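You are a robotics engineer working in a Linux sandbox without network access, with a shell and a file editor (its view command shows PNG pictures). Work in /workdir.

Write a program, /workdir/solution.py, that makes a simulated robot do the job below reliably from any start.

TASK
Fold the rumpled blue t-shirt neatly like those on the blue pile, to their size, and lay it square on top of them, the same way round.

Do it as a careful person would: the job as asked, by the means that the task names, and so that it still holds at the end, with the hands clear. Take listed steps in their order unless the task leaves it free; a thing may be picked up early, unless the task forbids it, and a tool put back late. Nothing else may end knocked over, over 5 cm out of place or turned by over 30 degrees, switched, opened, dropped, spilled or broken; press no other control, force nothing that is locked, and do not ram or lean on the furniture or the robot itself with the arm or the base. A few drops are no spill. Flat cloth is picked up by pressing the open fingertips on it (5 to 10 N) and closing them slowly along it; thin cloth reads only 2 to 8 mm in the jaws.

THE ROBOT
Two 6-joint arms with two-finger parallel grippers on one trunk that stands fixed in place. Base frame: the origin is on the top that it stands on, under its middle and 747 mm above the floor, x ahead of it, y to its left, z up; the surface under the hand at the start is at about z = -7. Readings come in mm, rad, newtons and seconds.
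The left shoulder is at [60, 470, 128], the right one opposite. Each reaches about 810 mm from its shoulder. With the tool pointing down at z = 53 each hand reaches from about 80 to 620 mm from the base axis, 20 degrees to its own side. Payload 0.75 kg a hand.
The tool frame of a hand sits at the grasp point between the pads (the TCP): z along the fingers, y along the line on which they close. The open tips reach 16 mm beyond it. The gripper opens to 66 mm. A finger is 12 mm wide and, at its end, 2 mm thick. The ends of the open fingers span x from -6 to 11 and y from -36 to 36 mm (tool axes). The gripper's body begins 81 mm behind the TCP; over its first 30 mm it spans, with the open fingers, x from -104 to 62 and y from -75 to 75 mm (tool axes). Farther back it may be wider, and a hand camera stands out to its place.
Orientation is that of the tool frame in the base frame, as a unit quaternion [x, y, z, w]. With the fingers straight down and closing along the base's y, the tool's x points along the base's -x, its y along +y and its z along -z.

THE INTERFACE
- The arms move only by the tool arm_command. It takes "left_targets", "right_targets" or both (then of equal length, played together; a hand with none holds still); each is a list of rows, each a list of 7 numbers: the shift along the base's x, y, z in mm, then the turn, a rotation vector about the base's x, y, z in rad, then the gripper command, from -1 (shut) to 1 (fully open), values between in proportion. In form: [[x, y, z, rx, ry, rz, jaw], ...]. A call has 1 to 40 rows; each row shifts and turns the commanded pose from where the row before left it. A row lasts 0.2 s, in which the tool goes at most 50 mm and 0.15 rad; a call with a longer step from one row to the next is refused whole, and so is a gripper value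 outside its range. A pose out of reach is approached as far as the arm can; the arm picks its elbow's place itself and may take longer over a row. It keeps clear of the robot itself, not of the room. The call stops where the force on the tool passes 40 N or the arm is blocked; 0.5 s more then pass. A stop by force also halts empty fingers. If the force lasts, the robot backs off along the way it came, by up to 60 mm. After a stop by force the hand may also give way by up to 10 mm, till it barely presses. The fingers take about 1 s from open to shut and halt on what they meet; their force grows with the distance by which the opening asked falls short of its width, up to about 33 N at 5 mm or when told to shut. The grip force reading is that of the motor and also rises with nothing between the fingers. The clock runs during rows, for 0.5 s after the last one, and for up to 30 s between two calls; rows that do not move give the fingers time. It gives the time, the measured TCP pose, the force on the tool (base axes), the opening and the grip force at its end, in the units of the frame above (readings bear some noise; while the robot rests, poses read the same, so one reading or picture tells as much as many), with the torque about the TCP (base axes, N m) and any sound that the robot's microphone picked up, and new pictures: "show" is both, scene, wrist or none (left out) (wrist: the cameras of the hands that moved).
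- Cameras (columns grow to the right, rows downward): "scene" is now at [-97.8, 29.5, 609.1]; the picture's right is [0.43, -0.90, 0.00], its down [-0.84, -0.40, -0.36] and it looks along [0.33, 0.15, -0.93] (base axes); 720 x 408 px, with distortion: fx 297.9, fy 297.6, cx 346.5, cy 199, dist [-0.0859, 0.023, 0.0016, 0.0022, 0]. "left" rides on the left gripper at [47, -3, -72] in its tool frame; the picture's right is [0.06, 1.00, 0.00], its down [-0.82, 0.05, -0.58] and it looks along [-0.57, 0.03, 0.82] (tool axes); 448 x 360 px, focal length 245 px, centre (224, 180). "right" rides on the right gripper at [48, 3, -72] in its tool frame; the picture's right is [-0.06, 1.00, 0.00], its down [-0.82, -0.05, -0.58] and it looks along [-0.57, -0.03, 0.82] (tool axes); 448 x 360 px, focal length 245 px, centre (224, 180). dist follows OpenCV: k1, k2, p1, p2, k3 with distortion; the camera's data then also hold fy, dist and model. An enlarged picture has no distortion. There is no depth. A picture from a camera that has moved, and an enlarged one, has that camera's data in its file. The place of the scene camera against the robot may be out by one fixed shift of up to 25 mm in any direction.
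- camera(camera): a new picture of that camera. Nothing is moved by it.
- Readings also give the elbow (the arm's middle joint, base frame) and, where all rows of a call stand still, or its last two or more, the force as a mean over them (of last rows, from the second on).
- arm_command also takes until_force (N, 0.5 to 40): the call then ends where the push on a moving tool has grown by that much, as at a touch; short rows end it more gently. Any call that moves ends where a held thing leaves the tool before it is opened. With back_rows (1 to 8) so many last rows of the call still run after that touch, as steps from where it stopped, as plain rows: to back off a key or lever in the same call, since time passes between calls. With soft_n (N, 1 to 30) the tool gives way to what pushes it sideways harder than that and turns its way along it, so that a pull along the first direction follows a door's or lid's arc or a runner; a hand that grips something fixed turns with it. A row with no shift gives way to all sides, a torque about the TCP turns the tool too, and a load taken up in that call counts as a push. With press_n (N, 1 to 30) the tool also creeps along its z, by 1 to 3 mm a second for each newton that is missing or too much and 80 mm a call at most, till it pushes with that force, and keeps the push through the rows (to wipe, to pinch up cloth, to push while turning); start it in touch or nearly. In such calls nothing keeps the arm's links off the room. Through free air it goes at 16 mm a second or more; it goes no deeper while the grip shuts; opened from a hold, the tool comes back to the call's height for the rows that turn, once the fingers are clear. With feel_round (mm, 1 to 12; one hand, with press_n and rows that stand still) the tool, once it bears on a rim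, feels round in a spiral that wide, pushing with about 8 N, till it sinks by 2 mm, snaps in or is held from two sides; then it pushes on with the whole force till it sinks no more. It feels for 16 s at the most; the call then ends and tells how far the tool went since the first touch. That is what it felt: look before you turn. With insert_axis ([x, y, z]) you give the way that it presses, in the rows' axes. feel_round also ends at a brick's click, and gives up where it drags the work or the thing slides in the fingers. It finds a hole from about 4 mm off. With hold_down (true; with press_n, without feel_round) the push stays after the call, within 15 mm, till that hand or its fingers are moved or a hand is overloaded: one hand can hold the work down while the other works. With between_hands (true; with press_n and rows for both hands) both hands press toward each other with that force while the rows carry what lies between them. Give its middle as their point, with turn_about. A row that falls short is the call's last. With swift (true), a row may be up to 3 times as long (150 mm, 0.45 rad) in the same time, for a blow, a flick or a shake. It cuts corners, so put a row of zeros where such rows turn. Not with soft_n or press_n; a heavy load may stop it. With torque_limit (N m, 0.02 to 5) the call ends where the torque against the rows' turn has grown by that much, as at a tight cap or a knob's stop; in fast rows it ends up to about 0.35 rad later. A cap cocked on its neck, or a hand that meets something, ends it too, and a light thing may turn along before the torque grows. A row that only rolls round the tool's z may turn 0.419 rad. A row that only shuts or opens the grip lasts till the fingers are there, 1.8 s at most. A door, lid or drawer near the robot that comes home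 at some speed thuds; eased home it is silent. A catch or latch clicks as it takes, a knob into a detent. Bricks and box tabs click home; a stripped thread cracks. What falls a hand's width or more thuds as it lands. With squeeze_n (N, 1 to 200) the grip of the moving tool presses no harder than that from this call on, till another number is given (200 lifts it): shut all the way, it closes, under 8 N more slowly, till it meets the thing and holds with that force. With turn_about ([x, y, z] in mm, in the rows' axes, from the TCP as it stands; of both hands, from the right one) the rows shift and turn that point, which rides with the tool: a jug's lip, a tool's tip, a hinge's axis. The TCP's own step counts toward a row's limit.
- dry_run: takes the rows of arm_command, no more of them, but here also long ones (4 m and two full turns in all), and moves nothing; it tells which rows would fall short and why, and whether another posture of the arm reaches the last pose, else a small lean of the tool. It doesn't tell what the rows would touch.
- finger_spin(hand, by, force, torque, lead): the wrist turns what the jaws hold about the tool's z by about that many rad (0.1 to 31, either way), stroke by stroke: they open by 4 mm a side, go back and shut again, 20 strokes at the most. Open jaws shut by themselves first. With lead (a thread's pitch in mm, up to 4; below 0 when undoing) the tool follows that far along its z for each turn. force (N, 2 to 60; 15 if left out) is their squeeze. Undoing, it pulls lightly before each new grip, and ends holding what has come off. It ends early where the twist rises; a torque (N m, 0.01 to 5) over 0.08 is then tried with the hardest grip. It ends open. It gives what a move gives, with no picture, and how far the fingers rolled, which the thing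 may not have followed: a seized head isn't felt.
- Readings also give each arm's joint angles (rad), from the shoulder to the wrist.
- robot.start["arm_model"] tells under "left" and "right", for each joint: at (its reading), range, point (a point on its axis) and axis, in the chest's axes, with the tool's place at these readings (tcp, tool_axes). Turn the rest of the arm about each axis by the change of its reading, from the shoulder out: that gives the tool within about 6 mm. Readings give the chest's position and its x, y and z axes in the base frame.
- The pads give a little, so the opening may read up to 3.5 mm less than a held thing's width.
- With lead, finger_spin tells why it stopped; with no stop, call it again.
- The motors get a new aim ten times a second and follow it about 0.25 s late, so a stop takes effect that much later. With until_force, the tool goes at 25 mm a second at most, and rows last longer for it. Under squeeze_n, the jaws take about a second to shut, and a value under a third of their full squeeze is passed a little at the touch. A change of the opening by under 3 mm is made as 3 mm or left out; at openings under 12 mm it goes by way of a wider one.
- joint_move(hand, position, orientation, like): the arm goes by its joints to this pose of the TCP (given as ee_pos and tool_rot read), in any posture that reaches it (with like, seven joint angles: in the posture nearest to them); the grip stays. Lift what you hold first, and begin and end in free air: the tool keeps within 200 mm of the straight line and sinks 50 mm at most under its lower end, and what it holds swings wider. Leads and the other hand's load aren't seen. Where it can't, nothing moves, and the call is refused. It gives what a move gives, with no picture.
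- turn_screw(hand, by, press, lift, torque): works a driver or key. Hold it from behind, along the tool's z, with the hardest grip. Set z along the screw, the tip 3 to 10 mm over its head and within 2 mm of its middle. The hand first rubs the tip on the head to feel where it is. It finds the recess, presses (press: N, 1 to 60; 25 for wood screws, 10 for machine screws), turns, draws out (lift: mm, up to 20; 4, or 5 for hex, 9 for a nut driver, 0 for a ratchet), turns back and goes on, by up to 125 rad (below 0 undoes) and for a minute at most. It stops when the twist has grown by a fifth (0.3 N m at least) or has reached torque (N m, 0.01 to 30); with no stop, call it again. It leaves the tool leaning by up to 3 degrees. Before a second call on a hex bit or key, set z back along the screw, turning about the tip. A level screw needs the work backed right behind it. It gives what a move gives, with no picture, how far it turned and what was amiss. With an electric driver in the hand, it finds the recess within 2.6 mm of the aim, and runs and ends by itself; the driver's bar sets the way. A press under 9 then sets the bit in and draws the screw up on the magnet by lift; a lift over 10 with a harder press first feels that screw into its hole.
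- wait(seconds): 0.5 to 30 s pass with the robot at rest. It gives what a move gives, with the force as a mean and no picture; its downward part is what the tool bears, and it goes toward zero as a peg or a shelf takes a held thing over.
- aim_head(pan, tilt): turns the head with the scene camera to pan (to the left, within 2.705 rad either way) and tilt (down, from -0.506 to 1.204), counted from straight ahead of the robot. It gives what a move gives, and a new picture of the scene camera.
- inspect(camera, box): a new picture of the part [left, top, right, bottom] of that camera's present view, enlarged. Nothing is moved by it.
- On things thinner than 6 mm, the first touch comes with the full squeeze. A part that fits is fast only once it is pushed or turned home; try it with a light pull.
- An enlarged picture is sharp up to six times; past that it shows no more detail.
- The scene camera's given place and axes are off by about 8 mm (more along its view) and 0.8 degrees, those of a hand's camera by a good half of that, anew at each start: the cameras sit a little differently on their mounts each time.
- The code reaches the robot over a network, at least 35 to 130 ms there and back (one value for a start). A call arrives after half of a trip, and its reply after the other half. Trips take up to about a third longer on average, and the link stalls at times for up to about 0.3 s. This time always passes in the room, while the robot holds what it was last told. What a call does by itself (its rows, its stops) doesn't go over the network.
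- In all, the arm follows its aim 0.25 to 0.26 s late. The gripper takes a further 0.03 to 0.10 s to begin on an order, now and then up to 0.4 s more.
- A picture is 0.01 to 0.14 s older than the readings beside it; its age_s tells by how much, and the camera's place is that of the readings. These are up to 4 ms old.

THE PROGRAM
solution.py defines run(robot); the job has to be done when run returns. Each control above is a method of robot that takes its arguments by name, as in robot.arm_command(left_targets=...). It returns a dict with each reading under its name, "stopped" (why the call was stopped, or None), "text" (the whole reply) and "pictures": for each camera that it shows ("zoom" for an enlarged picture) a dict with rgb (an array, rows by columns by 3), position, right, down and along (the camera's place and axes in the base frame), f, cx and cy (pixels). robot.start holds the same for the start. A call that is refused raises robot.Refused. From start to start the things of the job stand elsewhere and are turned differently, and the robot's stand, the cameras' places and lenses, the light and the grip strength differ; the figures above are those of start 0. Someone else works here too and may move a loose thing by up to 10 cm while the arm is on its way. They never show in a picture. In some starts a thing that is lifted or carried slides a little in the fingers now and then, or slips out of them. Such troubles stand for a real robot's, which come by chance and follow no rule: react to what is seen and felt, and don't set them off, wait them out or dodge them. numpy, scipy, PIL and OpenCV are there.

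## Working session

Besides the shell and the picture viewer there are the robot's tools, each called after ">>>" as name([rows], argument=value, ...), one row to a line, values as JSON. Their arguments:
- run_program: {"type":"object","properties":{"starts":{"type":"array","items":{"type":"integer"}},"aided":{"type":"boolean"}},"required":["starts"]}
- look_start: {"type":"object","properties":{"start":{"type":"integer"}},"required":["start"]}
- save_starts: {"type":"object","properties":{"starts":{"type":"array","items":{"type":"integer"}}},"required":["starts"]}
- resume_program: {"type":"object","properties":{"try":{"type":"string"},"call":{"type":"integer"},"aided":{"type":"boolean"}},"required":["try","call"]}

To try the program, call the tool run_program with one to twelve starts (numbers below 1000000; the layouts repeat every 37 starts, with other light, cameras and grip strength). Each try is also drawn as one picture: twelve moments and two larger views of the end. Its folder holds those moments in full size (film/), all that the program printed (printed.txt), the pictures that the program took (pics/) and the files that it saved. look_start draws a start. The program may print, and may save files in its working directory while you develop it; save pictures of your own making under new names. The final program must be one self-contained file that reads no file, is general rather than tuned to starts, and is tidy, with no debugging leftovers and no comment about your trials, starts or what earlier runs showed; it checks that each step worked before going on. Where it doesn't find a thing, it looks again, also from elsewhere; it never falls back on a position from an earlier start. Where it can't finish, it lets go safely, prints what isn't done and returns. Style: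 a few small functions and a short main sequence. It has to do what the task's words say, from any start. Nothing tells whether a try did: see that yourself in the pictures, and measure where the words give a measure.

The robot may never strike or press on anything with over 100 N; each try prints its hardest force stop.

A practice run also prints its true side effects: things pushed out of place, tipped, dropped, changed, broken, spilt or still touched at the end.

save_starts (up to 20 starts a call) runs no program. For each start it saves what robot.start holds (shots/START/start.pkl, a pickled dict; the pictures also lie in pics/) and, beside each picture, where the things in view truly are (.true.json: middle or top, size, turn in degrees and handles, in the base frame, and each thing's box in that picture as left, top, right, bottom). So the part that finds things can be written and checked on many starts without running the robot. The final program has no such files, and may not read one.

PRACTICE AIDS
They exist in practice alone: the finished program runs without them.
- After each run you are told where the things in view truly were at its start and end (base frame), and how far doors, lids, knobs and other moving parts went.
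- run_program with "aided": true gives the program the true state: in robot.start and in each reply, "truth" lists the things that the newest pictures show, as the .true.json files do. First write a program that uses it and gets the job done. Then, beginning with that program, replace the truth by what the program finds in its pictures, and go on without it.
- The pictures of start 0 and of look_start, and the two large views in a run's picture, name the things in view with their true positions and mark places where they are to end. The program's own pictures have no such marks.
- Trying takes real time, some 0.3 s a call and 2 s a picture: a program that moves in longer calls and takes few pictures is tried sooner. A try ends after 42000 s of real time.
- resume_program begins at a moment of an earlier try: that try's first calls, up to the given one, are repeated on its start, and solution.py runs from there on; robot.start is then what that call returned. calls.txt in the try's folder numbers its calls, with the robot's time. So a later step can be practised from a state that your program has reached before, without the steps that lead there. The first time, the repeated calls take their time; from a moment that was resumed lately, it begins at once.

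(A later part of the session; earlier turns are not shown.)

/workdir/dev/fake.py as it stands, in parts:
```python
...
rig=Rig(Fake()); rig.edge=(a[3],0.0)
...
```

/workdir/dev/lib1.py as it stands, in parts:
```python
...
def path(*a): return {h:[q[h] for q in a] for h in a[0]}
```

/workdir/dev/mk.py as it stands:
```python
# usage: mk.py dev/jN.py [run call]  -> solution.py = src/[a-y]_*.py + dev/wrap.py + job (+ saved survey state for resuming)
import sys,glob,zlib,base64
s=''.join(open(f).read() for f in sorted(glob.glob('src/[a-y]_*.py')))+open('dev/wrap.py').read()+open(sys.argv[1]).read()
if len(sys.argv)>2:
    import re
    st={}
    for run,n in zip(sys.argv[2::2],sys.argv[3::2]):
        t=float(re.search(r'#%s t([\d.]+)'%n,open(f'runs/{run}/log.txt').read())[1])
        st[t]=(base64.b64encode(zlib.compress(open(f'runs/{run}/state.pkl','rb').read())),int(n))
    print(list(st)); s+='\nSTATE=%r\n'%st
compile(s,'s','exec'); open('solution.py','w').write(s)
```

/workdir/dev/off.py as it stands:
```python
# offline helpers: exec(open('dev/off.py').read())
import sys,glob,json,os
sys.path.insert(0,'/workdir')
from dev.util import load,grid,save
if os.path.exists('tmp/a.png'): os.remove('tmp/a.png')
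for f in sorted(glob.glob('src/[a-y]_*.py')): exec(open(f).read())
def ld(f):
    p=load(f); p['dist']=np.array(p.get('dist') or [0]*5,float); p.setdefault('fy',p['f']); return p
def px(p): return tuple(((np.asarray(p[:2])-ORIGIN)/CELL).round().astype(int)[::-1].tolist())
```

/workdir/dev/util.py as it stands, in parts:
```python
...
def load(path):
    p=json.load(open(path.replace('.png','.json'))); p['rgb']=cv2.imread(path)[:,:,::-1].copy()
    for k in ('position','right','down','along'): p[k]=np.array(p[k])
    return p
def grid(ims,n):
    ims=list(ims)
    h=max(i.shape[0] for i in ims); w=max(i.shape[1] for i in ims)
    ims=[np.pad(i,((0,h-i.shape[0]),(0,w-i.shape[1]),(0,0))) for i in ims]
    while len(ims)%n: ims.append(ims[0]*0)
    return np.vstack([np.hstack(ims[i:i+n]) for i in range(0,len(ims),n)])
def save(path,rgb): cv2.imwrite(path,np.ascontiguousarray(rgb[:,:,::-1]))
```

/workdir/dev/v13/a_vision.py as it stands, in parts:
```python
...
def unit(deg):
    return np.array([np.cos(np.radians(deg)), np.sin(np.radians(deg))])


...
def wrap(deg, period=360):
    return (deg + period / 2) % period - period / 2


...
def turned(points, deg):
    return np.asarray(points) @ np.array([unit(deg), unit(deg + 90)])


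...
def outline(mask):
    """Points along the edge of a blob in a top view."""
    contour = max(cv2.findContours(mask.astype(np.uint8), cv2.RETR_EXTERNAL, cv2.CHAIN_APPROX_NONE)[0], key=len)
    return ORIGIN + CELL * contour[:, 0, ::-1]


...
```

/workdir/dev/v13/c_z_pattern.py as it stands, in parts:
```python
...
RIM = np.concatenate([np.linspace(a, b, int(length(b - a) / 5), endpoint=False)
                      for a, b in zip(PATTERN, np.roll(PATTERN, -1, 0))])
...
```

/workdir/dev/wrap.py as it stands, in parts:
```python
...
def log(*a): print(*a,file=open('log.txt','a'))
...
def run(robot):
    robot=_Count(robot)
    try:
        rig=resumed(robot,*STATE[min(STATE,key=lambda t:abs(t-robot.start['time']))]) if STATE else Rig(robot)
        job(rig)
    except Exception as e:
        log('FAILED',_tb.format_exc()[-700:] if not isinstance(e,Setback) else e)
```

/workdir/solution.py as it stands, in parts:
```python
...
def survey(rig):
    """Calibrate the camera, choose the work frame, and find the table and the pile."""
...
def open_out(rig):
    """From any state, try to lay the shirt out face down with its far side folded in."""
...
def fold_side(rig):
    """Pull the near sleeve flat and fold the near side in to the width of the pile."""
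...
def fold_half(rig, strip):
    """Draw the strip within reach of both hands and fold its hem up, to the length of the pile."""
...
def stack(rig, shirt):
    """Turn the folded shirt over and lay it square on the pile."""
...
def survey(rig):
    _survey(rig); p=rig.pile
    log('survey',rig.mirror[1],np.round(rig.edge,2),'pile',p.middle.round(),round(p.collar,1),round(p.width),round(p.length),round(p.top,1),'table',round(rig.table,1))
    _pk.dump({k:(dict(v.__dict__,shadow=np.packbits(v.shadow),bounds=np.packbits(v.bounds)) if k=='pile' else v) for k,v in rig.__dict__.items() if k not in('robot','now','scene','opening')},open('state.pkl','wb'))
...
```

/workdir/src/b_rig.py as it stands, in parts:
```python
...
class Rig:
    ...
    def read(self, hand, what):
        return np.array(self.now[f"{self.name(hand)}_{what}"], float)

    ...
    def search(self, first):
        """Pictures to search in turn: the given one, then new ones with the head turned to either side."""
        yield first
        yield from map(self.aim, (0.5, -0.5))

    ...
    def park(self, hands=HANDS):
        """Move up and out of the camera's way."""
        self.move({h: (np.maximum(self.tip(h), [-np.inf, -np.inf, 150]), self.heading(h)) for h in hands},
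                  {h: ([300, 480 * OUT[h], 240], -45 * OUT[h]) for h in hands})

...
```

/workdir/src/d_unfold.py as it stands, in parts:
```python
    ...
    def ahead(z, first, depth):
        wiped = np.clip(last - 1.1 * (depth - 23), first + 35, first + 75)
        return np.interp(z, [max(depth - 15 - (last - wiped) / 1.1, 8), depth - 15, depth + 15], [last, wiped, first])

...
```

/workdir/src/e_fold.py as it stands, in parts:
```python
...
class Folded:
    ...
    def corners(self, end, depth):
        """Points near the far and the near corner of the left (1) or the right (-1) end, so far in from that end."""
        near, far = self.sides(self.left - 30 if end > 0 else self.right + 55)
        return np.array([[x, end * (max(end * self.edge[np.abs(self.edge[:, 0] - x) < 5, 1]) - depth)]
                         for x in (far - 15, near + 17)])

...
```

```bash
cd /workdir && cat dev/util.py && cat > dev/ch.py <<'EOF'
exec(open('dev/off.py').read())
import re
ims=[];n=0
for f in sorted(glob.glob('runs/0[456]*_start*/log.txt')):
    ls=open(f).read().split('\n'); d=os.path.dirname(f)
    for i,l in enumerate(ls):
        if l.startswith('HOLD') and l.endswith('None'):
            m=re.match(r'shirt ([\d.]+) \[(.*)\] ([\d.]+) (\w+) ([\d.]+)',ls[i-1])
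            if not m: continue
            match,pose,ar=float(m[1]),np.array(m[2].split(),float),float(m[5])
            call=int(re.search(r'#(\d+)',ls[i-2])[1]) if '#' in ls[i-2] else None
            n+=1
            known=match>0.85 and ar>60000 and abs(wrap(pose[2]-225))<60
            if known and call:
                fs=[g for g in sorted(glob.glob(d+'/m*.npz')) if int(g[-7:-4])>call]
                z=np.load(fs[0]); mask=z['mask']; im=np.ascontiguousarray(z['view'])
                toward=pose[2]-45
                tips=corners(mask,25); edge=outline(mask); ahead=edge@unit(toward)
                tips.sort(key=lambda c:-c[0]@unit(toward))
                tips.insert(sum(p@unit(toward)>ahead.max()-35 for p,_ in tips),(edge[ahead.argmax()],toward))
                cv2.circle(im,px(tips[0][0]),6,(255,0,0),2)
                for p in pose[:2]+turned(RIM[::2],pose[2]): cv2.circle(im,px(p),1,(255,0,255),-1)
                im=np.ascontiguousarray(im[::-1,::-1][90:380,150:520]); im=cv2.resize(im,None,fx=.6,fy=.6)
                cv2.putText(im,d[5:].replace('start','')+f' {call} {pose[2]:.0f}',(3,12),0,.4,(255,255,0),1)
                ims.append(im); print(d,call,match,pose,ar)
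print(n,len(ims))
while len(ims)%5: ims.append(ims[0]*0)
cv2.imwrite('tmp/a.png',np.vstack([np.hstack(ims[i:i+5]) for i in range(0,len(ims),5)])[:,:,::-1])
EOF
python3 dev/ch.py
```

```text
import pickle, json, numpy as np, cv2
def project(p, P):
    P=np.asarray(P,float); d=P-np.asarray(p['position'])
    z=d@np.asarray(p['along']); z=np.maximum(z,1e-3)
    x=d@np.asarray(p['right'])/z; y=d@np.asarray(p['down'])/z
    if p.get('dist') is not None:
        k1,k2,p1,p2,k3=p['dist']; r2=np.minimum(x*x+y*y,4)
        k=1+k1*r2+k2*r2**2+k3*r2**3
        x,y=x*k+2*p1*x*y+p2*(r2+2*x*x), y*k+p1*(r2+2*y*y)+2*p2*x*y
    return np.stack([p['cx']+p['f']*x, p['cy']+p.get('fy',p['f'])*y],-1)
def top(p,z=0,x0=-300,x1=700,y0=-900,y1=900,res=3):
    xs=np.arange(x1,x0,-res); ys=np.arange(y1,y0,-res)
    X,Y=np.meshgrid(xs,ys,indexing='ij')
    uv=project(p,np.stack([X,Y,np.full_like(X,z,dtype=float)],-1)).astype(np.float32)
    return cv2.remap(p['rgb'],uv[...,0],uv[...,1],cv2.INTER_LINEAR)
def load(path):
    p=json.load(open(path.replace('.png','.json'))); p['rgb']=cv2.imread(path)[:,:,::-1].copy()
    for k in ('position','right','down','along'): p[k]=np.array(p[k])
    return p
def grid(ims,n):
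    ims=list(ims)
    h=max(i.shape[0] for i in ims); w=max(i.shape[1] for i in ims)
    ims=[np.pad(i,((0,h-i.shape[0]),(0,w-i.shape[1]),(0,0))) for i in ims]
    while len(ims)%n: ims.append(ims[0]*0)
    return np.vstack([np.hstack(ims[i:i+n]) for i in range(0,len(ims),n)])
def save(path,rgb): cv2.imwrite(path,np.ascontiguousarray(rgb[:,:,::-1]))
runs/045_start41 33 0.87 [175. -52. 281.] 70744.0
runs/045_start46 93 0.98 [159. -16. 267.] 65920.0
runs/045_start60 35 0.99 [ 77. -65. 277.] 72248.0
runs/047_start39 34 0.99 [110. -56. 268.] 68696.0
runs/047_start60 34 0.99 [ 93. -34. 275.] 65640.0
runs/048_start42 62 0.97 [283. 133. 213.] 62816.0
runs/048_start60 35 0.98 [ 93. -28. 275.] 64960.0
runs/059_start74 63 0.97 [125. -74. 274.] 80484.0
runs/059_start90 32 0.98 [121. -50. 272.] 67956.0
runs/059_start90 92 0.92 [312.  78. 181.] 84592.0
runs/059_start98 57 0.93 [232. 110. 181.] 72308.0
runs/060_start111 34 0.97 [310. 115. 204.] 63572.0
runs/060_start116 59 0.94 [293. 134. 212.] 61168.0
runs/060_start116 111 0.98 [139. -27. 272.] 74216.0
runs/060_start87 311 0.9 [382.  88. 170.] 73496.0
runs/060_start87 338 0.96 [123. -41. 270.] 69416.0
runs/060_start94 34 0.98 [ 91. -75. 274.] 75256.0
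70 17
```

View /workdir/tmp/a.png

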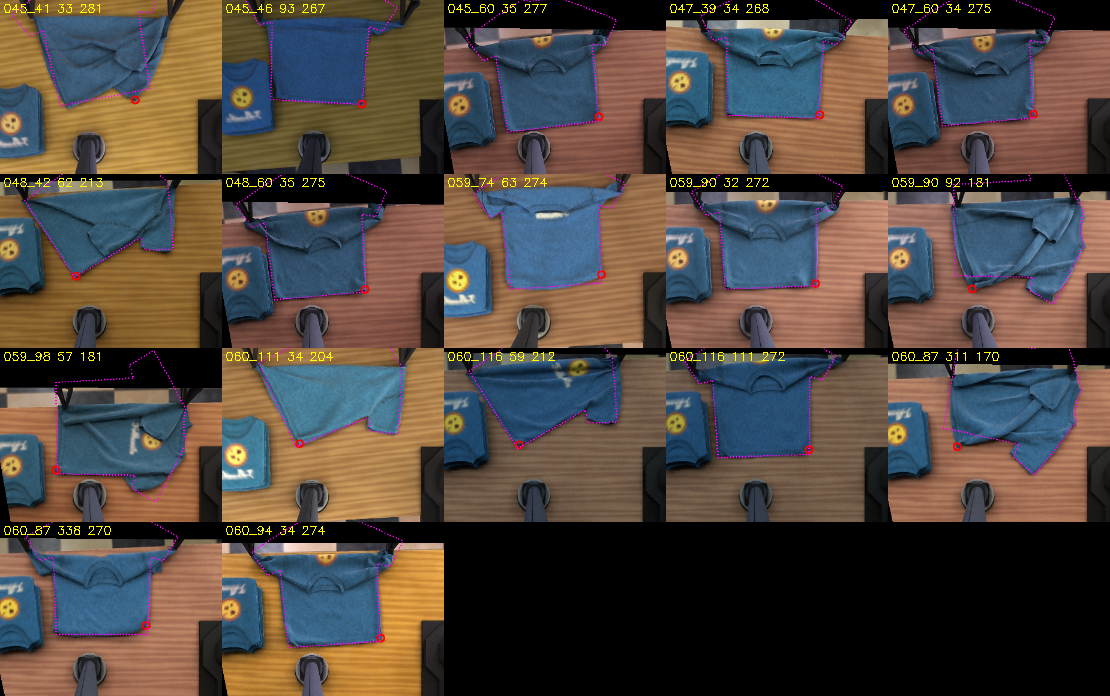

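```bash
cd /workdir && cat > dev/j4.py <<'EOF'
STEPS=8
def job(rig):
    for k in range(4):
        try:
            if rig.pile is None: survey(rig)
            open_out(rig)
            log('== fold_side'); s=fold_side(rig)
            log('== fold_half'); p=fold_half(rig,s)
            log('== stack'); stack(rig,p)
            return log('DONE')
        except Setback as e:
            log('SETBACK',e)
            if rig.now['time']>150: return
EOF
mkdir -p dev/v14 && cp src/*.py dev/v14/ && python3 dev/mk.py dev/j4.py && tail -15 solution.py && grep -c skew solution.py && python3 dev/fake.py 200 260 20 420 -q | tail -5
```

```text
    except Exception as e:
        log('FAILED',_tb.format_exc()[-700:] if not isinstance(e,Setback) else e)
STEPS=8
def job(rig):
    for k in range(4):
        try:
            if rig.pile is None: survey(rig)
            open_out(rig)
            log('== fold_side'); s=fold_side(rig)
            log('== fold_half'); p=fold_half(rig,s)
            log('== stack'); stack(rig,p)
            return log('DONE')
        except Setback as e:
            log('SETBACK',e)
            if rig.now['time']>150: return
10
stack
lay
trail
clear
ok
```

>>> run_program(starts=[86,87,94,111,119,126], aided=true)

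```text
start 86: the program ran to its end; ended at 310 s after 146 calls; force stops 0; side effects: none; picture: runs/061_start86/film.png
truly, at the start (base frame, mm): rumpled blue t-shirt middle [153.0, -241.0, 18.0], its own corners (two of the hem, then the upper outer ends) [[135.0, -235.0, -7.0], [170.0, -292.0, -7.0], [192.0, -327.0, -3.0], [85.0, -169.0, -7.0]], the middle of its top edge [155.0, -356.0, -7.0], 24% lying open; folded blue t-shirt middle [155.0, 195.0, 44.0], turned 84.0 degrees; folded blue t-shirt middle [142.0, 198.0, 23.0], turned 85.0 degrees; folded blue t-shirt middle [150.0, 193.0, 2.0], turned 82.0 degrees
truly, at the end (base frame, mm): rumpled blue t-shirt middle [143.0, 156.0, 68.0], its own corners (two of the hem, then the upper outer ends) [[29.0, 118.0, 61.0], [76.0, 209.0, 68.0], [110.0, 120.0, 71.0], [152.0, 172.0, 61.0]], the middle of its top edge [49.0, 180.0, 67.0], 25% lying open; folded blue t-shirt middle [134.0, 191.0, 23.0], turned 84.0 degrees; folded blue t-shirt middle [133.0, 177.0, 44.0], turned 83.0 degrees

start 87: the program ran to its end; ended at 273 s after 137 calls; force stops 0; side effects: none; picture: runs/061_start87/film.png
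truly, at the start (base frame, mm): rumpled blue t-shirt middle [238.0, -104.0, 20.0], its own corners (two of the hem, then the upper outer ends) [[220.0, -98.0, -4.0], [255.0, -155.0, -4.0], [278.0, -190.0, 0.0], [171.0, -32.0, -5.0]], the middle of its top edge [240.0, -219.0, -4.0], 24% lying open; folded blue t-shirt middle [172.0, 247.0, 46.0], turned 93.0 degrees; folded blue t-shirt middle [159.0, 247.0, 25.0], turned 94.0 degrees; folded blue t-shirt middle [168.0, 244.0, 4.0], turned 91.0 degrees
truly, at the end (base frame, mm): rumpled blue t-shirt middle [173.0, 248.0, 71.0], its own corners (two of the hem, then the upper outer ends) [[77.0, 243.0, 68.0], [98.0, 301.0, 64.0], [139.0, 225.0, 81.0], [181.0, 261.0, 69.0]], the middle of its top edge [76.0, 258.0, 93.0], 26% lying open; folded blue t-shirt middle [171.0, 248.0, 46.0], turned 93.0 degrees; folded blue t-shirt middle [158.0, 248.0, 25.0], turned 94.0 degrees; folded blue t-shirt middle [167.0, 245.0, 4.0], turned 91.0 degrees

start 94: the program ran to its end; ended at 421 s after 215 calls; force stops 0; side effects: shop shirt is still touched; picture: runs/061_start94/film.png
truly, at the start (base frame, mm): rumpled blue t-shirt middle [240.0, -166.0, 20.0], its own corners (two of the hem, then the upper outer ends) [[223.0, -156.0, -4.0], [248.0, -219.0, -4.0], [264.0, -258.0, 0.0], [186.0, -83.0, -5.0]], the middle of its top edge [222.0, -279.0, -4.0], 24% lying open; folded blue t-shirt middle [168.0, 249.0, 46.0], turned 91.0 degrees; folded blue t-shirt middle [155.0, 250.0, 25.0], turned 92.0 degrees; folded blue t-shirt middle [163.0, 246.0, 4.0], turned 90.0 degrees
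truly, at the end (base frame, mm): rumpled blue t-shirt middle [246.0, -160.0, 2.0], its own corners (two of the hem, then the upper outer ends) [[313.0, 76.0, -1.0], [133.0, 45.0, 4.0], [82.0, -264.0, -5.0], [248.0, -256.0, 12.0]], the middle of its top edge [291.0, -341.0, -4.0], 73% lying open; folded blue t-shirt middle [163.0, 247.0, 4.0], turned 90.0 degrees; folded blue t-shirt middle [155.0, 250.0, 25.0], turned 92.0 degrees; folded blue t-shirt middle [168.0, 249.0, 46.0], turned 91.0 degrees

start 111: the program ran to its end; ended at 268 s after 137 calls; force stops 0; side effects: none; picture: runs/061_start111/film.png
truly, at the start (base frame, mm): rumpled blue t-shirt middle [189.0, 171.0, 20.0], its own corners (two of the hem, then the upper outer ends) [[205.0, 160.0, -4.0], [186.0, 224.0, -4.0], [173.0, 264.0, 0.0], [236.0, 83.0, -4.0]], the middle of its top edge [217.0, 282.0, -4.0], 24% lying open; folded blue t-shirt middle [135.0, -229.0, 47.0], turned -93.0 degrees; folded blue t-shirt middle [148.0, -231.0, 25.0], turned -92.0 degrees; folded blue t-shirt middle [139.0, -227.0, 5.0], turned -94.0 degrees
truly, at the end (base frame, mm): rumpled blue t-shirt middle [109.0, -235.0, 72.0], its own corners (two of the hem, then the upper outer ends) [[224.0, -220.0, 58.0], [198.0, -267.0, 61.0], [128.0, -177.0, 67.0], [126.0, -269.0, 82.0]], the middle of its top edge [198.0, -278.0, 72.0], 24% lying open; folded blue t-shirt middle [134.0, -229.0, 47.0], turned -92.0 degrees; folded blue t-shirt middle [148.0, -230.0, 25.0], turned -91.0 degrees; folded blue t-shirt middle [139.0, -226.0, 5.0], turned -94.0 degrees

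start 119: the program ran to its end; ended at 273 s after 137 calls; force stops 0; side effects: none; picture: runs/061_start119/film.png
truly, at the start (base frame, mm): rumpled blue t-shirt middle [295.0, -240.0, 21.0], its own corners (two of the hem, then the upper outer ends) [[276.0, -239.0, -4.0], [324.0, -285.0, -4.0], [355.0, -314.0, 0.0], [212.0, -187.0, -4.0]], the middle of its top edge [327.0, -351.0, -4.0], 24% lying open; folded blue t-shirt middle [176.0, 163.0, 47.0], turned 96.0 degrees; folded blue t-shirt middle [163.0, 162.0, 26.0], turned 97.0 degrees; folded blue t-shirt middle [172.0, 160.0, 5.0], turned 95.0 degrees
truly, at the end (base frame, mm): rumpled blue t-shirt middle [183.0, 145.0, 71.0], its own corners (two of the hem, then the upper outer ends) [[87.0, 83.0, 61.0], [103.0, 131.0, 65.0], [178.0, 104.0, 75.0], [153.0, 168.0, 68.0]], the middle of its top edge [79.0, 117.0, 64.0], 25% lying open; folded blue t-shirt middle [176.0, 163.0, 47.0], turned 96.0 degrees; folded blue t-shirt middle [163.0, 162.0, 26.0], turned 97.0 degrees; folded blue t-shirt middle [172.0, 160.0, 5.0], turned 95.0 degrees

start 126: the program ran to its end; ended at 419 s after 222 calls; force stops 0; side effects: shop shirt is still touched; picture: runs/061_start126/film.png
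truly, at the start (base frame, mm): rumpled blue t-shirt middle [117.0, 170.0, 18.0], its own corners (two of the hem, then the upper outer ends) [[132.0, 159.0, -6.0], [116.0, 223.0, -6.0], [106.0, 264.0, -2.0], [159.0, 81.0, -7.0]], the middle of its top edge [150.0, 280.0, -6.0], 24% lying open; folded blue t-shirt middle [135.0, -233.0, 44.0], turned -83.0 degrees; folded blue t-shirt middle [148.0, -232.0, 23.0], turned -82.0 degrees; folded blue t-shirt middle [139.0, -230.0, 2.0], turned -85.0 degrees
truly, at the end (base frame, mm): rumpled blue t-shirt middle [228.0, 199.0, 12.0], its own corners (two of the hem, then the upper outer ends) [[203.0, 99.0, 9.0], [223.0, 14.0, 0.0], [219.0, 70.0, -3.0], [237.0, 415.0, 49.0]], the middle of its top edge [267.0, 268.0, 2.0], 37% lying open; folded blue t-shirt middle [139.0, -231.0, 2.0], turned -85.0 degrees; folded blue t-shirt middle [148.0, -234.0, 23.0], turned -83.0 degrees; folded blue t-shirt middle [135.0, -234.0, 44.0], turned -84.0 degrees
```

```bash
cd /workdir && python3 dev/brief.py '061_*' | cut -c1-420; for s in 86 87 111 119; do echo == $s; grep -E 'OFFSET|TRUEP|PILE|SETB' runs/061_start$s/log.txt | cut -c1-170; done
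```

```text
061:111 ME636 .97T .96T .98T .98 [170 429 0.92] [175 210 0.91] [-13 8 10] emblem 0.98 out 0.0 c [-25,7] neck [66,47] mid/top 15.0 46.0 #136 t268 SETBACK the shirt does not lie square on the pile;
061:119 E424 .96F .96T .97T .97 [169 419 0.93] [172 217 0.89] [ 3 -1 0] emblem 0.94 out 0.0 c [-5,19] neck [101,36] mid/top 14.0 38.0 #136 t273 DONE;
061:126 ME600 .95x .93x .89x .98F .89T .85x .87x .73x #222 t419 SETBACK the shirt does not lie open;
061:86 E360 .96F .97T .95T .96 [172 428 0.88] [177 222 0.92] PM132 stack.let_go.move [-22 -18 0 -1] [14 32 0] emblem 0.82 out 1536.0 c [-12,20] neck [84,7] mid/top 14.0 40.0 #145 t310 SETBACK the shirt does not lie square on the pile;
061:87 E412 .95F .96T .97T .96 [177 417 0.89] [184 220 0.88] [ 2 -7 -6] emblem 0.93 out 0.0 c [-2,0] neck [94,-15] mid/top 15.0 40.0 #136 t272 DONE;
061:94 E396 .83x .86x .9x .96x .97x .98F .95T .94T #215 t421 SETBACK the shirt does not lie open;
== 86
OFFSET [-35. -25.  22.] emblem 0.0 out 0.0
TRUEP c [-41, -1] corners [[-125, -101], [59, -59], [45, 89], [-133, 73]] neck [61, 13] mid/top 18.0 54.0 open 0.24
OFFSET [-34. -11.  10.] emblem 0.0 out 0.0
TRUEP c [-42, 6] corners [[43, -65], [60, 88], [-122, 93], [-140, -81]] neck [59, 1] mid/top 17.0 53.0 open 0.23
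OFFSET [-19.   1.   4.] emblem 0.0 out 0.0
TRUEP c [-26, 11] corners [[32, -80], [87, 79], [-102, 106], [-134, -65]] neck [73, -2] mid/top 18.0 55.0 open 0.23
OFFSET [-2. 12. -2.] emblem 0.0 out 0.0
TRUEP c [-12, 17] corners [[37, -79], [103, 79], [-75, 119], [-127, -49]] neck [84, -5] mid/top 19.0 57.0 open 0.24
PILE MOVED 132 stack.let_go.move [-22. -18.   0.  -1.]
OFFSET [14. 32.  0.] emblem 0.82 out 1536.0
TRUEP c [-12, 20] corners [[75, -70], [91, 96], [-85, 116], [-123, -56]] neck [84, 7] mid/top 14.0 40.0 open 0.25
SETBACK the shirt does not lie square on the pile
== 87
OFFSET [-36.  -9.  12.] emblem 0.0 out 0.0
TRUEP c [-38, 7] corners [[56, -65], [56, 82], [-117, 99], [-125, -85]] neck [23, 12] mid/top 20.0 60.0 open 0.23
OFFSET [-16.  -4.   0.] emblem 0.61 out 0.0
TRUEP c [-21, 9] corners [[66, -69], [79, 79], [-94, 107], [-117, -77]] neck [43, 10] mid/top 21.0 62.0 open 0.23
OFFSET [-9.  4.  2.] emblem 0.58 out 0.0
TRUEP c [-13, 11] corners [[69, -69], [88, 79], [-82, 111], [-113, -71]] neck [51, 11] mid/top 23.0 67.0 open 0.23
OFFSET [ 2. -7. -6.] emblem 0.93 out 0.0
TRUEP c [-2, 0] corners [[84, -94], [115, 56], [-66, 110], [-109, -72]] neck [94, -15] mid/top 15.0 40.0 open 0.26
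== 111
OFFSET [-13.  14.  -2.] emblem 0.75 out 0.0
TRUEP c [-28, 2] corners [[-105, 98], [56, 76], [73, -83], [-114, -81]] neck [63, 19] mid/top 17.0 51.0 open 0.22
OFFSET [-11.  10.   0.] emblem 0.71 out 0.0
TRUEP c [-26, 0] corners [[-107, 93], [57, 77], [78, -82], [-107, -84]] neck [63, 21] mid/top 17.0 52.0 open 0.22
OFFSET [-7.  8.  2.] emblem 0.76 out 0.0
TRUEP c [-22, 0] corners [[-107, 89], [56, 77], [84, -81], [-99, -87]] neck [64, 23] mid/top 18.0 54.0 open 0.22
OFFSET [-13.   8.  10.] emblem 0.98 out 0.0
TRUEP c [-25, 7] corners [[43, 113], [89, -54], [-93, -94], [-123, 77]] neck [66, 47] mid/top 15.0 46.0 open 0.24
SETBACK the shirt does not lie square on the pile
== 119
OFFSET [-31.   3.  -6.] emblem 0.65 out 0.0
TRUEP c [-36, 11] corners [[40, -70], [65, 79], [-112, 97], [-131, -74]] neck [64, 12] mid/top 17.0 47.0 open 0.23
OFFSET [-17.   7.  -6.] emblem 0.66 out 0.0
TRUEP c [-23, 12] corners [[55, -69], [78, 80], [-99, 102], [-122, -69]] neck [78, 14] mid/top 18.0 47.0 open 0.23
OFFSET [-9.  2. -4.] emblem 0.65 out 0.0
TRUEP c [-15, 11] corners [[-109, -77], [69, -69], [83, 81], [-95, 97]] neck [85, 17] mid/top 18.0 50.0 open 0.23
OFFSET [ 3. -1.  0.] emblem 0.94 out 0.0
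TRUEP c [-5, 19] corners [[-91, -79], [92, -51], [90, 110], [-97, 93]] neck [101, 36] mid/top 14.0 38.0 open 0.25
```

```bash
cd /workdir && cat dev/peeks.py dev/res.py dev/seq.py dev/lg.sh; ls runs/061_start87 runs/061_start87/film
```

```text
# usage: peeks.py px cols which run...
exec(open('dev/off.py').read())
n=int(sys.argv[1]); o=[]
for k in eval(sys.argv[3]+','):
    for d in sorted(sum([glob.glob('runs/'+x) for x in sys.argv[4:]],[])):
        fs=sorted(glob.glob(d+'/v*_wp.png'))
        if len(fs)>k and fs:
            im=np.ascontiguousarray((255*(cv2.resize(cv2.imread(fs[k])[...,::-1],(n,n))/255)**.75).astype(np.uint8)); cv2.putText(im,d[5:].replace('_start',':'),(3,12),0,.4,(255,255,0),1); o.append(im)
save('tmp/a.png',grid(o,int(sys.argv[2])))
# usage: res.py px run... -> packet (top view) and result on the pile
exec(open('dev/off.py').read())
import pickle
import re
def zoom(d,s):
    k=int(re.findall(r'stack.park.move #(\d+)',s)[-1])+1
    c=[int(l.split()[0].strip(':.')) for l in open(d+'/calls.txt') if 'inspect' in l]
    return sorted(glob.glob(d+'/pics/*_zoom.png'))[-sum(x>=k for x in c) if k in c else -1]
a,b=[],[]; n=int(sys.argv[1])
for d in sorted(sum([glob.glob('runs/'+x) for x in sys.argv[2:]],[])):
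    s=open(d+'/log.txt').read()
    if 'stack.park' not in s: continue
    st=pickle.load(open(d+'/state.pkl','rb')); P=st['pile']
    cam=remounted(ld(zoom(d,s)),st['error']); cam.update({k:cam[k]*st['mirror'] for k in("position","right","down","along")})
    h=150; t=np.linspace(-h,h,n); g=P['middle']+turned(np.stack(np.meshgrid(t,t,indexing='ij'),-1),P['collar'])
    im=np.ascontiguousarray((255*(np.nan_to_num(sample(cam,at_height(g,P['top']+16)))/255)**.8).astype(np.uint8))
    cv2.rectangle(im,*[tuple(int((h+q*v)*n/2/h) for v in(94.5,114.5)) for q in(-1,1)],(255,0,0),1)
    cv2.putText(im,d[5:].replace('_start',':'),(3,12),0,0.4,(255,255,255),1); b.append(im)
    fs=[f for f in sorted(glob.glob(d+'/m*.npz'))]
    if fs:
        z=np.load(fs[-1]); c=np.argwhere(z['mask']).mean(0).astype(int)
        a.append(cv2.resize(z['view'][c[0]-75:c[0]+75,c[1]-75:c[1]+75][::-1,::-1],(n,n),interpolation=cv2.INTER_CUBIC))
k=min(len(b),1500//n)
save('tmp/a.png',grid(b+(a if '-p' in sys.argv else []),k))
# usage: seq.py ncols scale run:fromcall:tocall ... -> top views without repeats
import sys,glob,cv2,numpy as np
n,k=int(sys.argv[1]),float(sys.argv[2]); o=[]
for a in sys.argv[3:]:
    d,lo,hi=a.split(':'); fs=[f for f in sorted(glob.glob(f'runs/{d}/v*_top.png')) if int(lo)<=int(f[-11:-8])<=int(hi)]; c=[int(f[-11:-8]) for f in fs]+[9999]
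    for i,f in enumerate(fs):
        if c[i+1]-c[i]<=4: continue
        im=(255*(cv2.resize(cv2.imread(f)[25:300,30:430],None,fx=k,fy=k,interpolation=cv2.INTER_AREA)/255)**.8).astype(np.uint8)
        cv2.putText(im,f"{d.split('start')[1]}:{c[i]}",(2,11),0,0.4,(255,255,255),1); o.append(im)
o+=[o[0]*0]*(-len(o)%n); cv2.imwrite('tmp/a.png',np.vstack([np.hstack(o[i:i+n]) for i in range(0,len(o),n)]))
# usage: lg.sh run from to [T]
awk -v a=$2 -v b=$3 'match($0,/#[0-9]+ /){n=substr($0,RSTART+1,RLENGTH-2)+0} n>=a&&n<=b' runs/$1/log.txt | sed 's/ t[0-9.]* r[0-9]* / /; s/^[a-z_]*\.\([a-z_]*\.\)/\1/; s/  */ /g' | if [ -z "$4" ]; then sed 's/ T\[.*//'; else cat; fi | cut -c1-230
runs/061_start87:
calls.txt
film
film.png
log.txt
m012.npz
m025.npz
m034.npz
m045.npz
m056.npz
m068.npz
m072.npz
m079.npz
m081.npz
m086.npz
m102.npz
pics
printed.txt
solution.py
state.pkl
v012_top.png
v025_top.png
v034_top.png
v045_top.png
v056_top.png
v068_top.png
v072_top.png
v079_top.png
v081_top.png
v086_top.png
v095_ws.png
v102_top.png
v116_wp.png
v118_wp.png
v120_wp.png
v137_wp.png

runs/061_start87/film:
00_0s.png
01_17s.png
02_35s.png
03_52s.png
04_71s.png
05_92s.png
06_115s.png
07_137s.png
08_162s.png
09_194s.png
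10_233s.png
11_273s.png
```

```bash
cd /workdir && python3 dev/peeks.py 280 4 0,-2,-1 061_start86 061_start87 061_start111 061_start119
```

```text
(no output)
```

View /workdir/tmp/a.png

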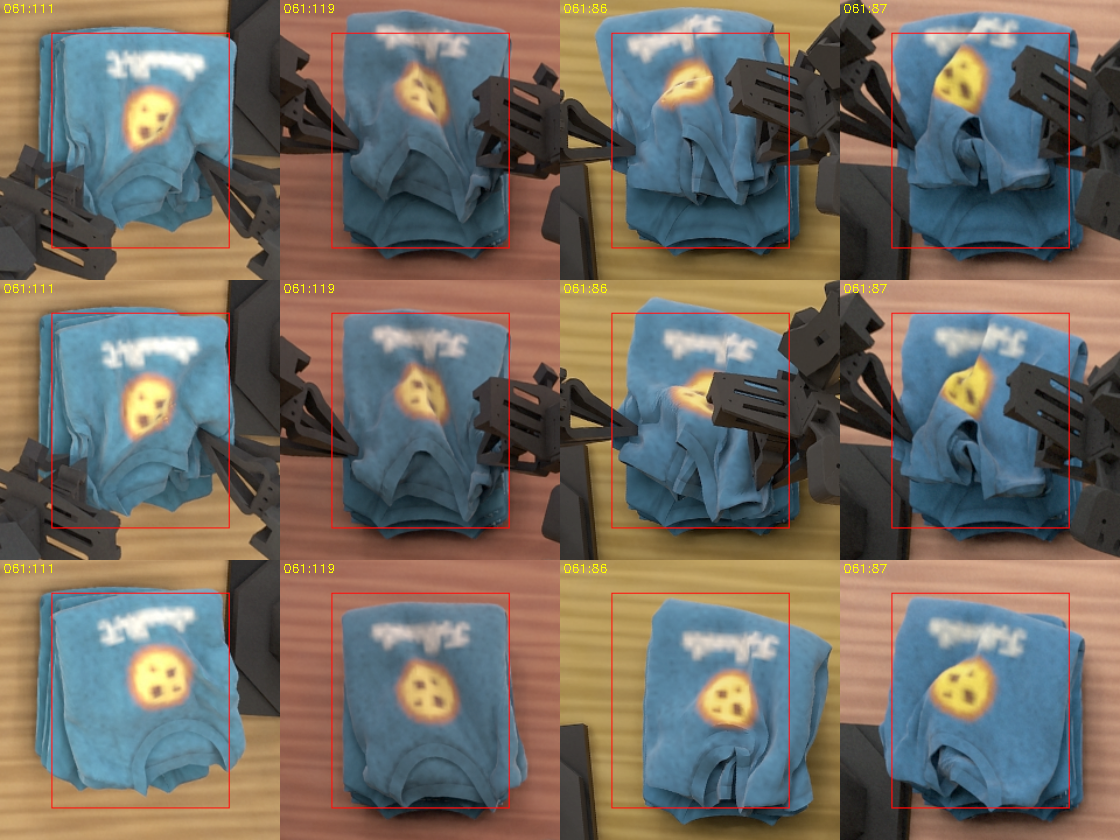

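```bash
cd /workdir; cat > dev/fin.py <<'EOF'
# usage: fin.py px cols run... -> landing (last peek before let_go) and final peek of the first stack
exec(open('dev/off.py').read())
import re
n=int(sys.argv[1]); c=int(sys.argv[2]); a=[];b=[]
for d in sorted(sum([glob.glob('runs/'+x) for x in sys.argv[3:]],[])):
    s=open(d+'/log.txt').read(); m=re.search(r'stack.park.move #(\d+)',s)
    if not m: continue
    fs=sorted(glob.glob(d+'/v*_wp.png')); i=[int(f[-10:-7])>int(m[1]) for f in fs].index(True)
    for o,f in((a,fs[i-1]),(b,fs[i])):
        im=np.ascontiguousarray((255*(cv2.resize(cv2.imread(f)[...,::-1],(n,n))/255)**.75).astype(np.uint8)); cv2.putText(im,d[5:].replace('_start',':'),(3,12),0,.4,(255,255,0),1); o.append(im)
while len(a)%c: a.append(a[0]*0); b.append(a[0]*0)
save('tmp/a.png',grid(sum([a[i:i+c]+b[i:i+c] for i in range(0,len(a),c)],[]),c))
EOF
python3 dev/fin.py 170 9 '059_*' '060_*'; bash dev/lg.sh 061_start87 102 136
```

```text
press.move #104 |l [321,-66,48] h-90 t22 F[1,-2,3] g65.8 |r [179,-74,47] h-84 t6 F[2,1,4] g65.5
press.settle #105 |l [322,-67,4] h-90 t22 F[-10,16,4] g65.5 |r [176,-71,4] h-84 t7 F[2,2,4] g65.5
touch.grip #106 |l [323,-69,4] h-90 t22 F[-6,9,12] g65.3 |r [177,-68,-2] h-85 t7 F[0,1,11] g65.5
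touch.grip #107 |l [323,-69,4] h-90 t22 F[-4,9,10] g65.3 |r [177,-68,-2] h-85 t7 F[1,2,11] g65.5
pinch.grip #108 |l [316,-75,2] h-90 t23 F[-3,-1,12] g7.4 |r [187,-68,1] h-85 t9 F[8,0,13] g7.4
pinch.shift #109 |l [312,-70,9] h-90 t22 F[-8,6,-2] g6.7 |r [182,-77,13] h-84 t8 F[6,1,-6] g7.2
lift.move #110 |l [250,78,257] h4 t30 F[3,-8,2] g5.0 |r [236,-36,252] h3 t24 F[-6,-9,-8] g7.0
turn_over.move #111 |l [235,86,247] h-174 t52 F[5,-13,1] g4.8 |r [243,-41,235] h-177 t48 F[5,15,2] g7.0
lay.move #112 |l [298,321,240] h-177 t32 F[1,-10,-5] g4.8 |r [304,191,253] h-174 t62 F[-6,-7,-5] g6.7
lay.move #113 |l [301,325,207] h-177 t26 F[2,-7,5] g4.8 |r [306,196,213] h-176 t57 F[-8,-8,-5] g6.7
lay.move #114 |l [185,319,116] h-175 t29 F[8,-9,2] g4.8 |r [190,184,111] h-177 t44 F[4,24,0] g7.0
lay.settle #115 |l [151,315,75] h-176 t29 F[-3,-8,-1] g4.8 |r [148,178,78] h-176 t45 F[3,24,-2] g7.0
OFFSET [-36. -9. 12.] emblem 0.0 out 0.0
TRUEP c [-38, 7] corners [[56, -65], [56, 82], [-117, 99], [-125, -85]] neck [23, 12] mid/top 20.0 60.0 open 0.23
align.settle #117 |l [140,316,76] h-176 t29 F[3,-12,-5] g4.8 |r [125,178,81] h-176 t45 F[4,24,-3] g7.2
OFFSET [-16. -4. 0.] emblem 0.61 out 0.0
TRUEP c [-21, 9] corners [[66, -69], [79, 79], [-94, 107], [-117, -77]] neck [43, 10] mid/top 21.0 62.0 open 0.23
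align.settle #119 |l [136,315,80] h-177 t29 F[5,-13,0] g4.8 |r [116,177,84] h-176 t45 F[4,24,-3] g7.2
OFFSET [-9. 4. 2.] emblem 0.58 out 0.0
TRUEP c [-13, 11] corners [[69, -69], [88, 79], [-82, 111], [-113, -71]] neck [51, 11] mid/top 23.0 67.0 open 0.23
align.settle #121 |l [128,316,79] h-176 t28 F[6,-12,2] g4.8 |r [108,177,83] h-176 t45 F[4,20,-5] g7.2
let_go.grip #122 |l [127,321,76] h-176 t27 F[4,-3,1] g31.9 |r [106,175,79] h-176 t44 F[2,14,-2] g32.2
let_go.move #123 |l [124,353,96] h-176 t30 F[-7,0,-4] g31.9 |r [109,145,109] h-177 t45 F[1,14,-2] g32.2
let_go.shift #124 |l [125,353,137] h-176 t31 F[1,-1,-6] g31.9 |r [108,141,149] h-177 t45 F[0,0,-5] g32.2
smooth.move #125 |l [109,296,134] h-176 t39 F[7,-2,2] g12.0 |r [117,195,155] h-176 t42 F[-2,-15,-3] g12.0
smooth.settle #126 |l [105,294,89] h-177 t38 F[2,1,6] g12.0 |r [112,198,90] h-176 t41 F[1,3,4] g12.0
touch.grip #127 |l [104,295,86] h-177 t38 F[1,0,6] g12.0 |r [111,198,78] h-176 t41 F[1,3,4] g12.0
touch.grip #128 |l [105,295,83] h-177 t38 F[1,1,6] g12.0 |r [111,197,74] h-176 t40 F[0,0,3] g12.0
touch.grip #129 |l [105,295,80] h-177 t38 F[2,2,6] g12.0 |r [111,198,68] h-176 t41 F[0,3,6] g12.0
touch.grip #130 |l [105,295,79] h-177 t38 F[0,1,5] g12.0 |r [111,198,68] h-176 t41 F[1,1,4] g12.0
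touch.grip #131 |l [105,294,71] h-177 t38 F[1,1,5] g12.0
touch.grip #132 |l [105,294,66] h-177 t38 F[0,1,8] g11.8
touch.grip #133 |l [105,293,65] h-177 t39 F[1,0,10] g11.8
smooth.shift #134 |l [104,308,64] h-176 t39 F[8,-7,2] g11.5 |r [109,184,62] h-176 t41 F[1,15,7] g11.0
smooth.shift #135 |l [100,313,126] h-176 t39 F[0,-1,-6] g12.0 |r [109,178,101] h-176 t38 F[0,1,-4] g12.0
park.move #136 |l [297,479,243] h-46 t20 F[-6,-3,-5] g12.0 |r [301,-476,273] h46 t3 F[-6,0,-7] g12.0
OFFSET [ 2. -7. -6.] emblem 0.93 out 0.0
TRUEP c [-2, 0] corners [[84, -94], [115, 56], [-66, 110], [-109, -72]] neck [94, -15] mid/top 15.0 40.0 open 0.26
DONE
```

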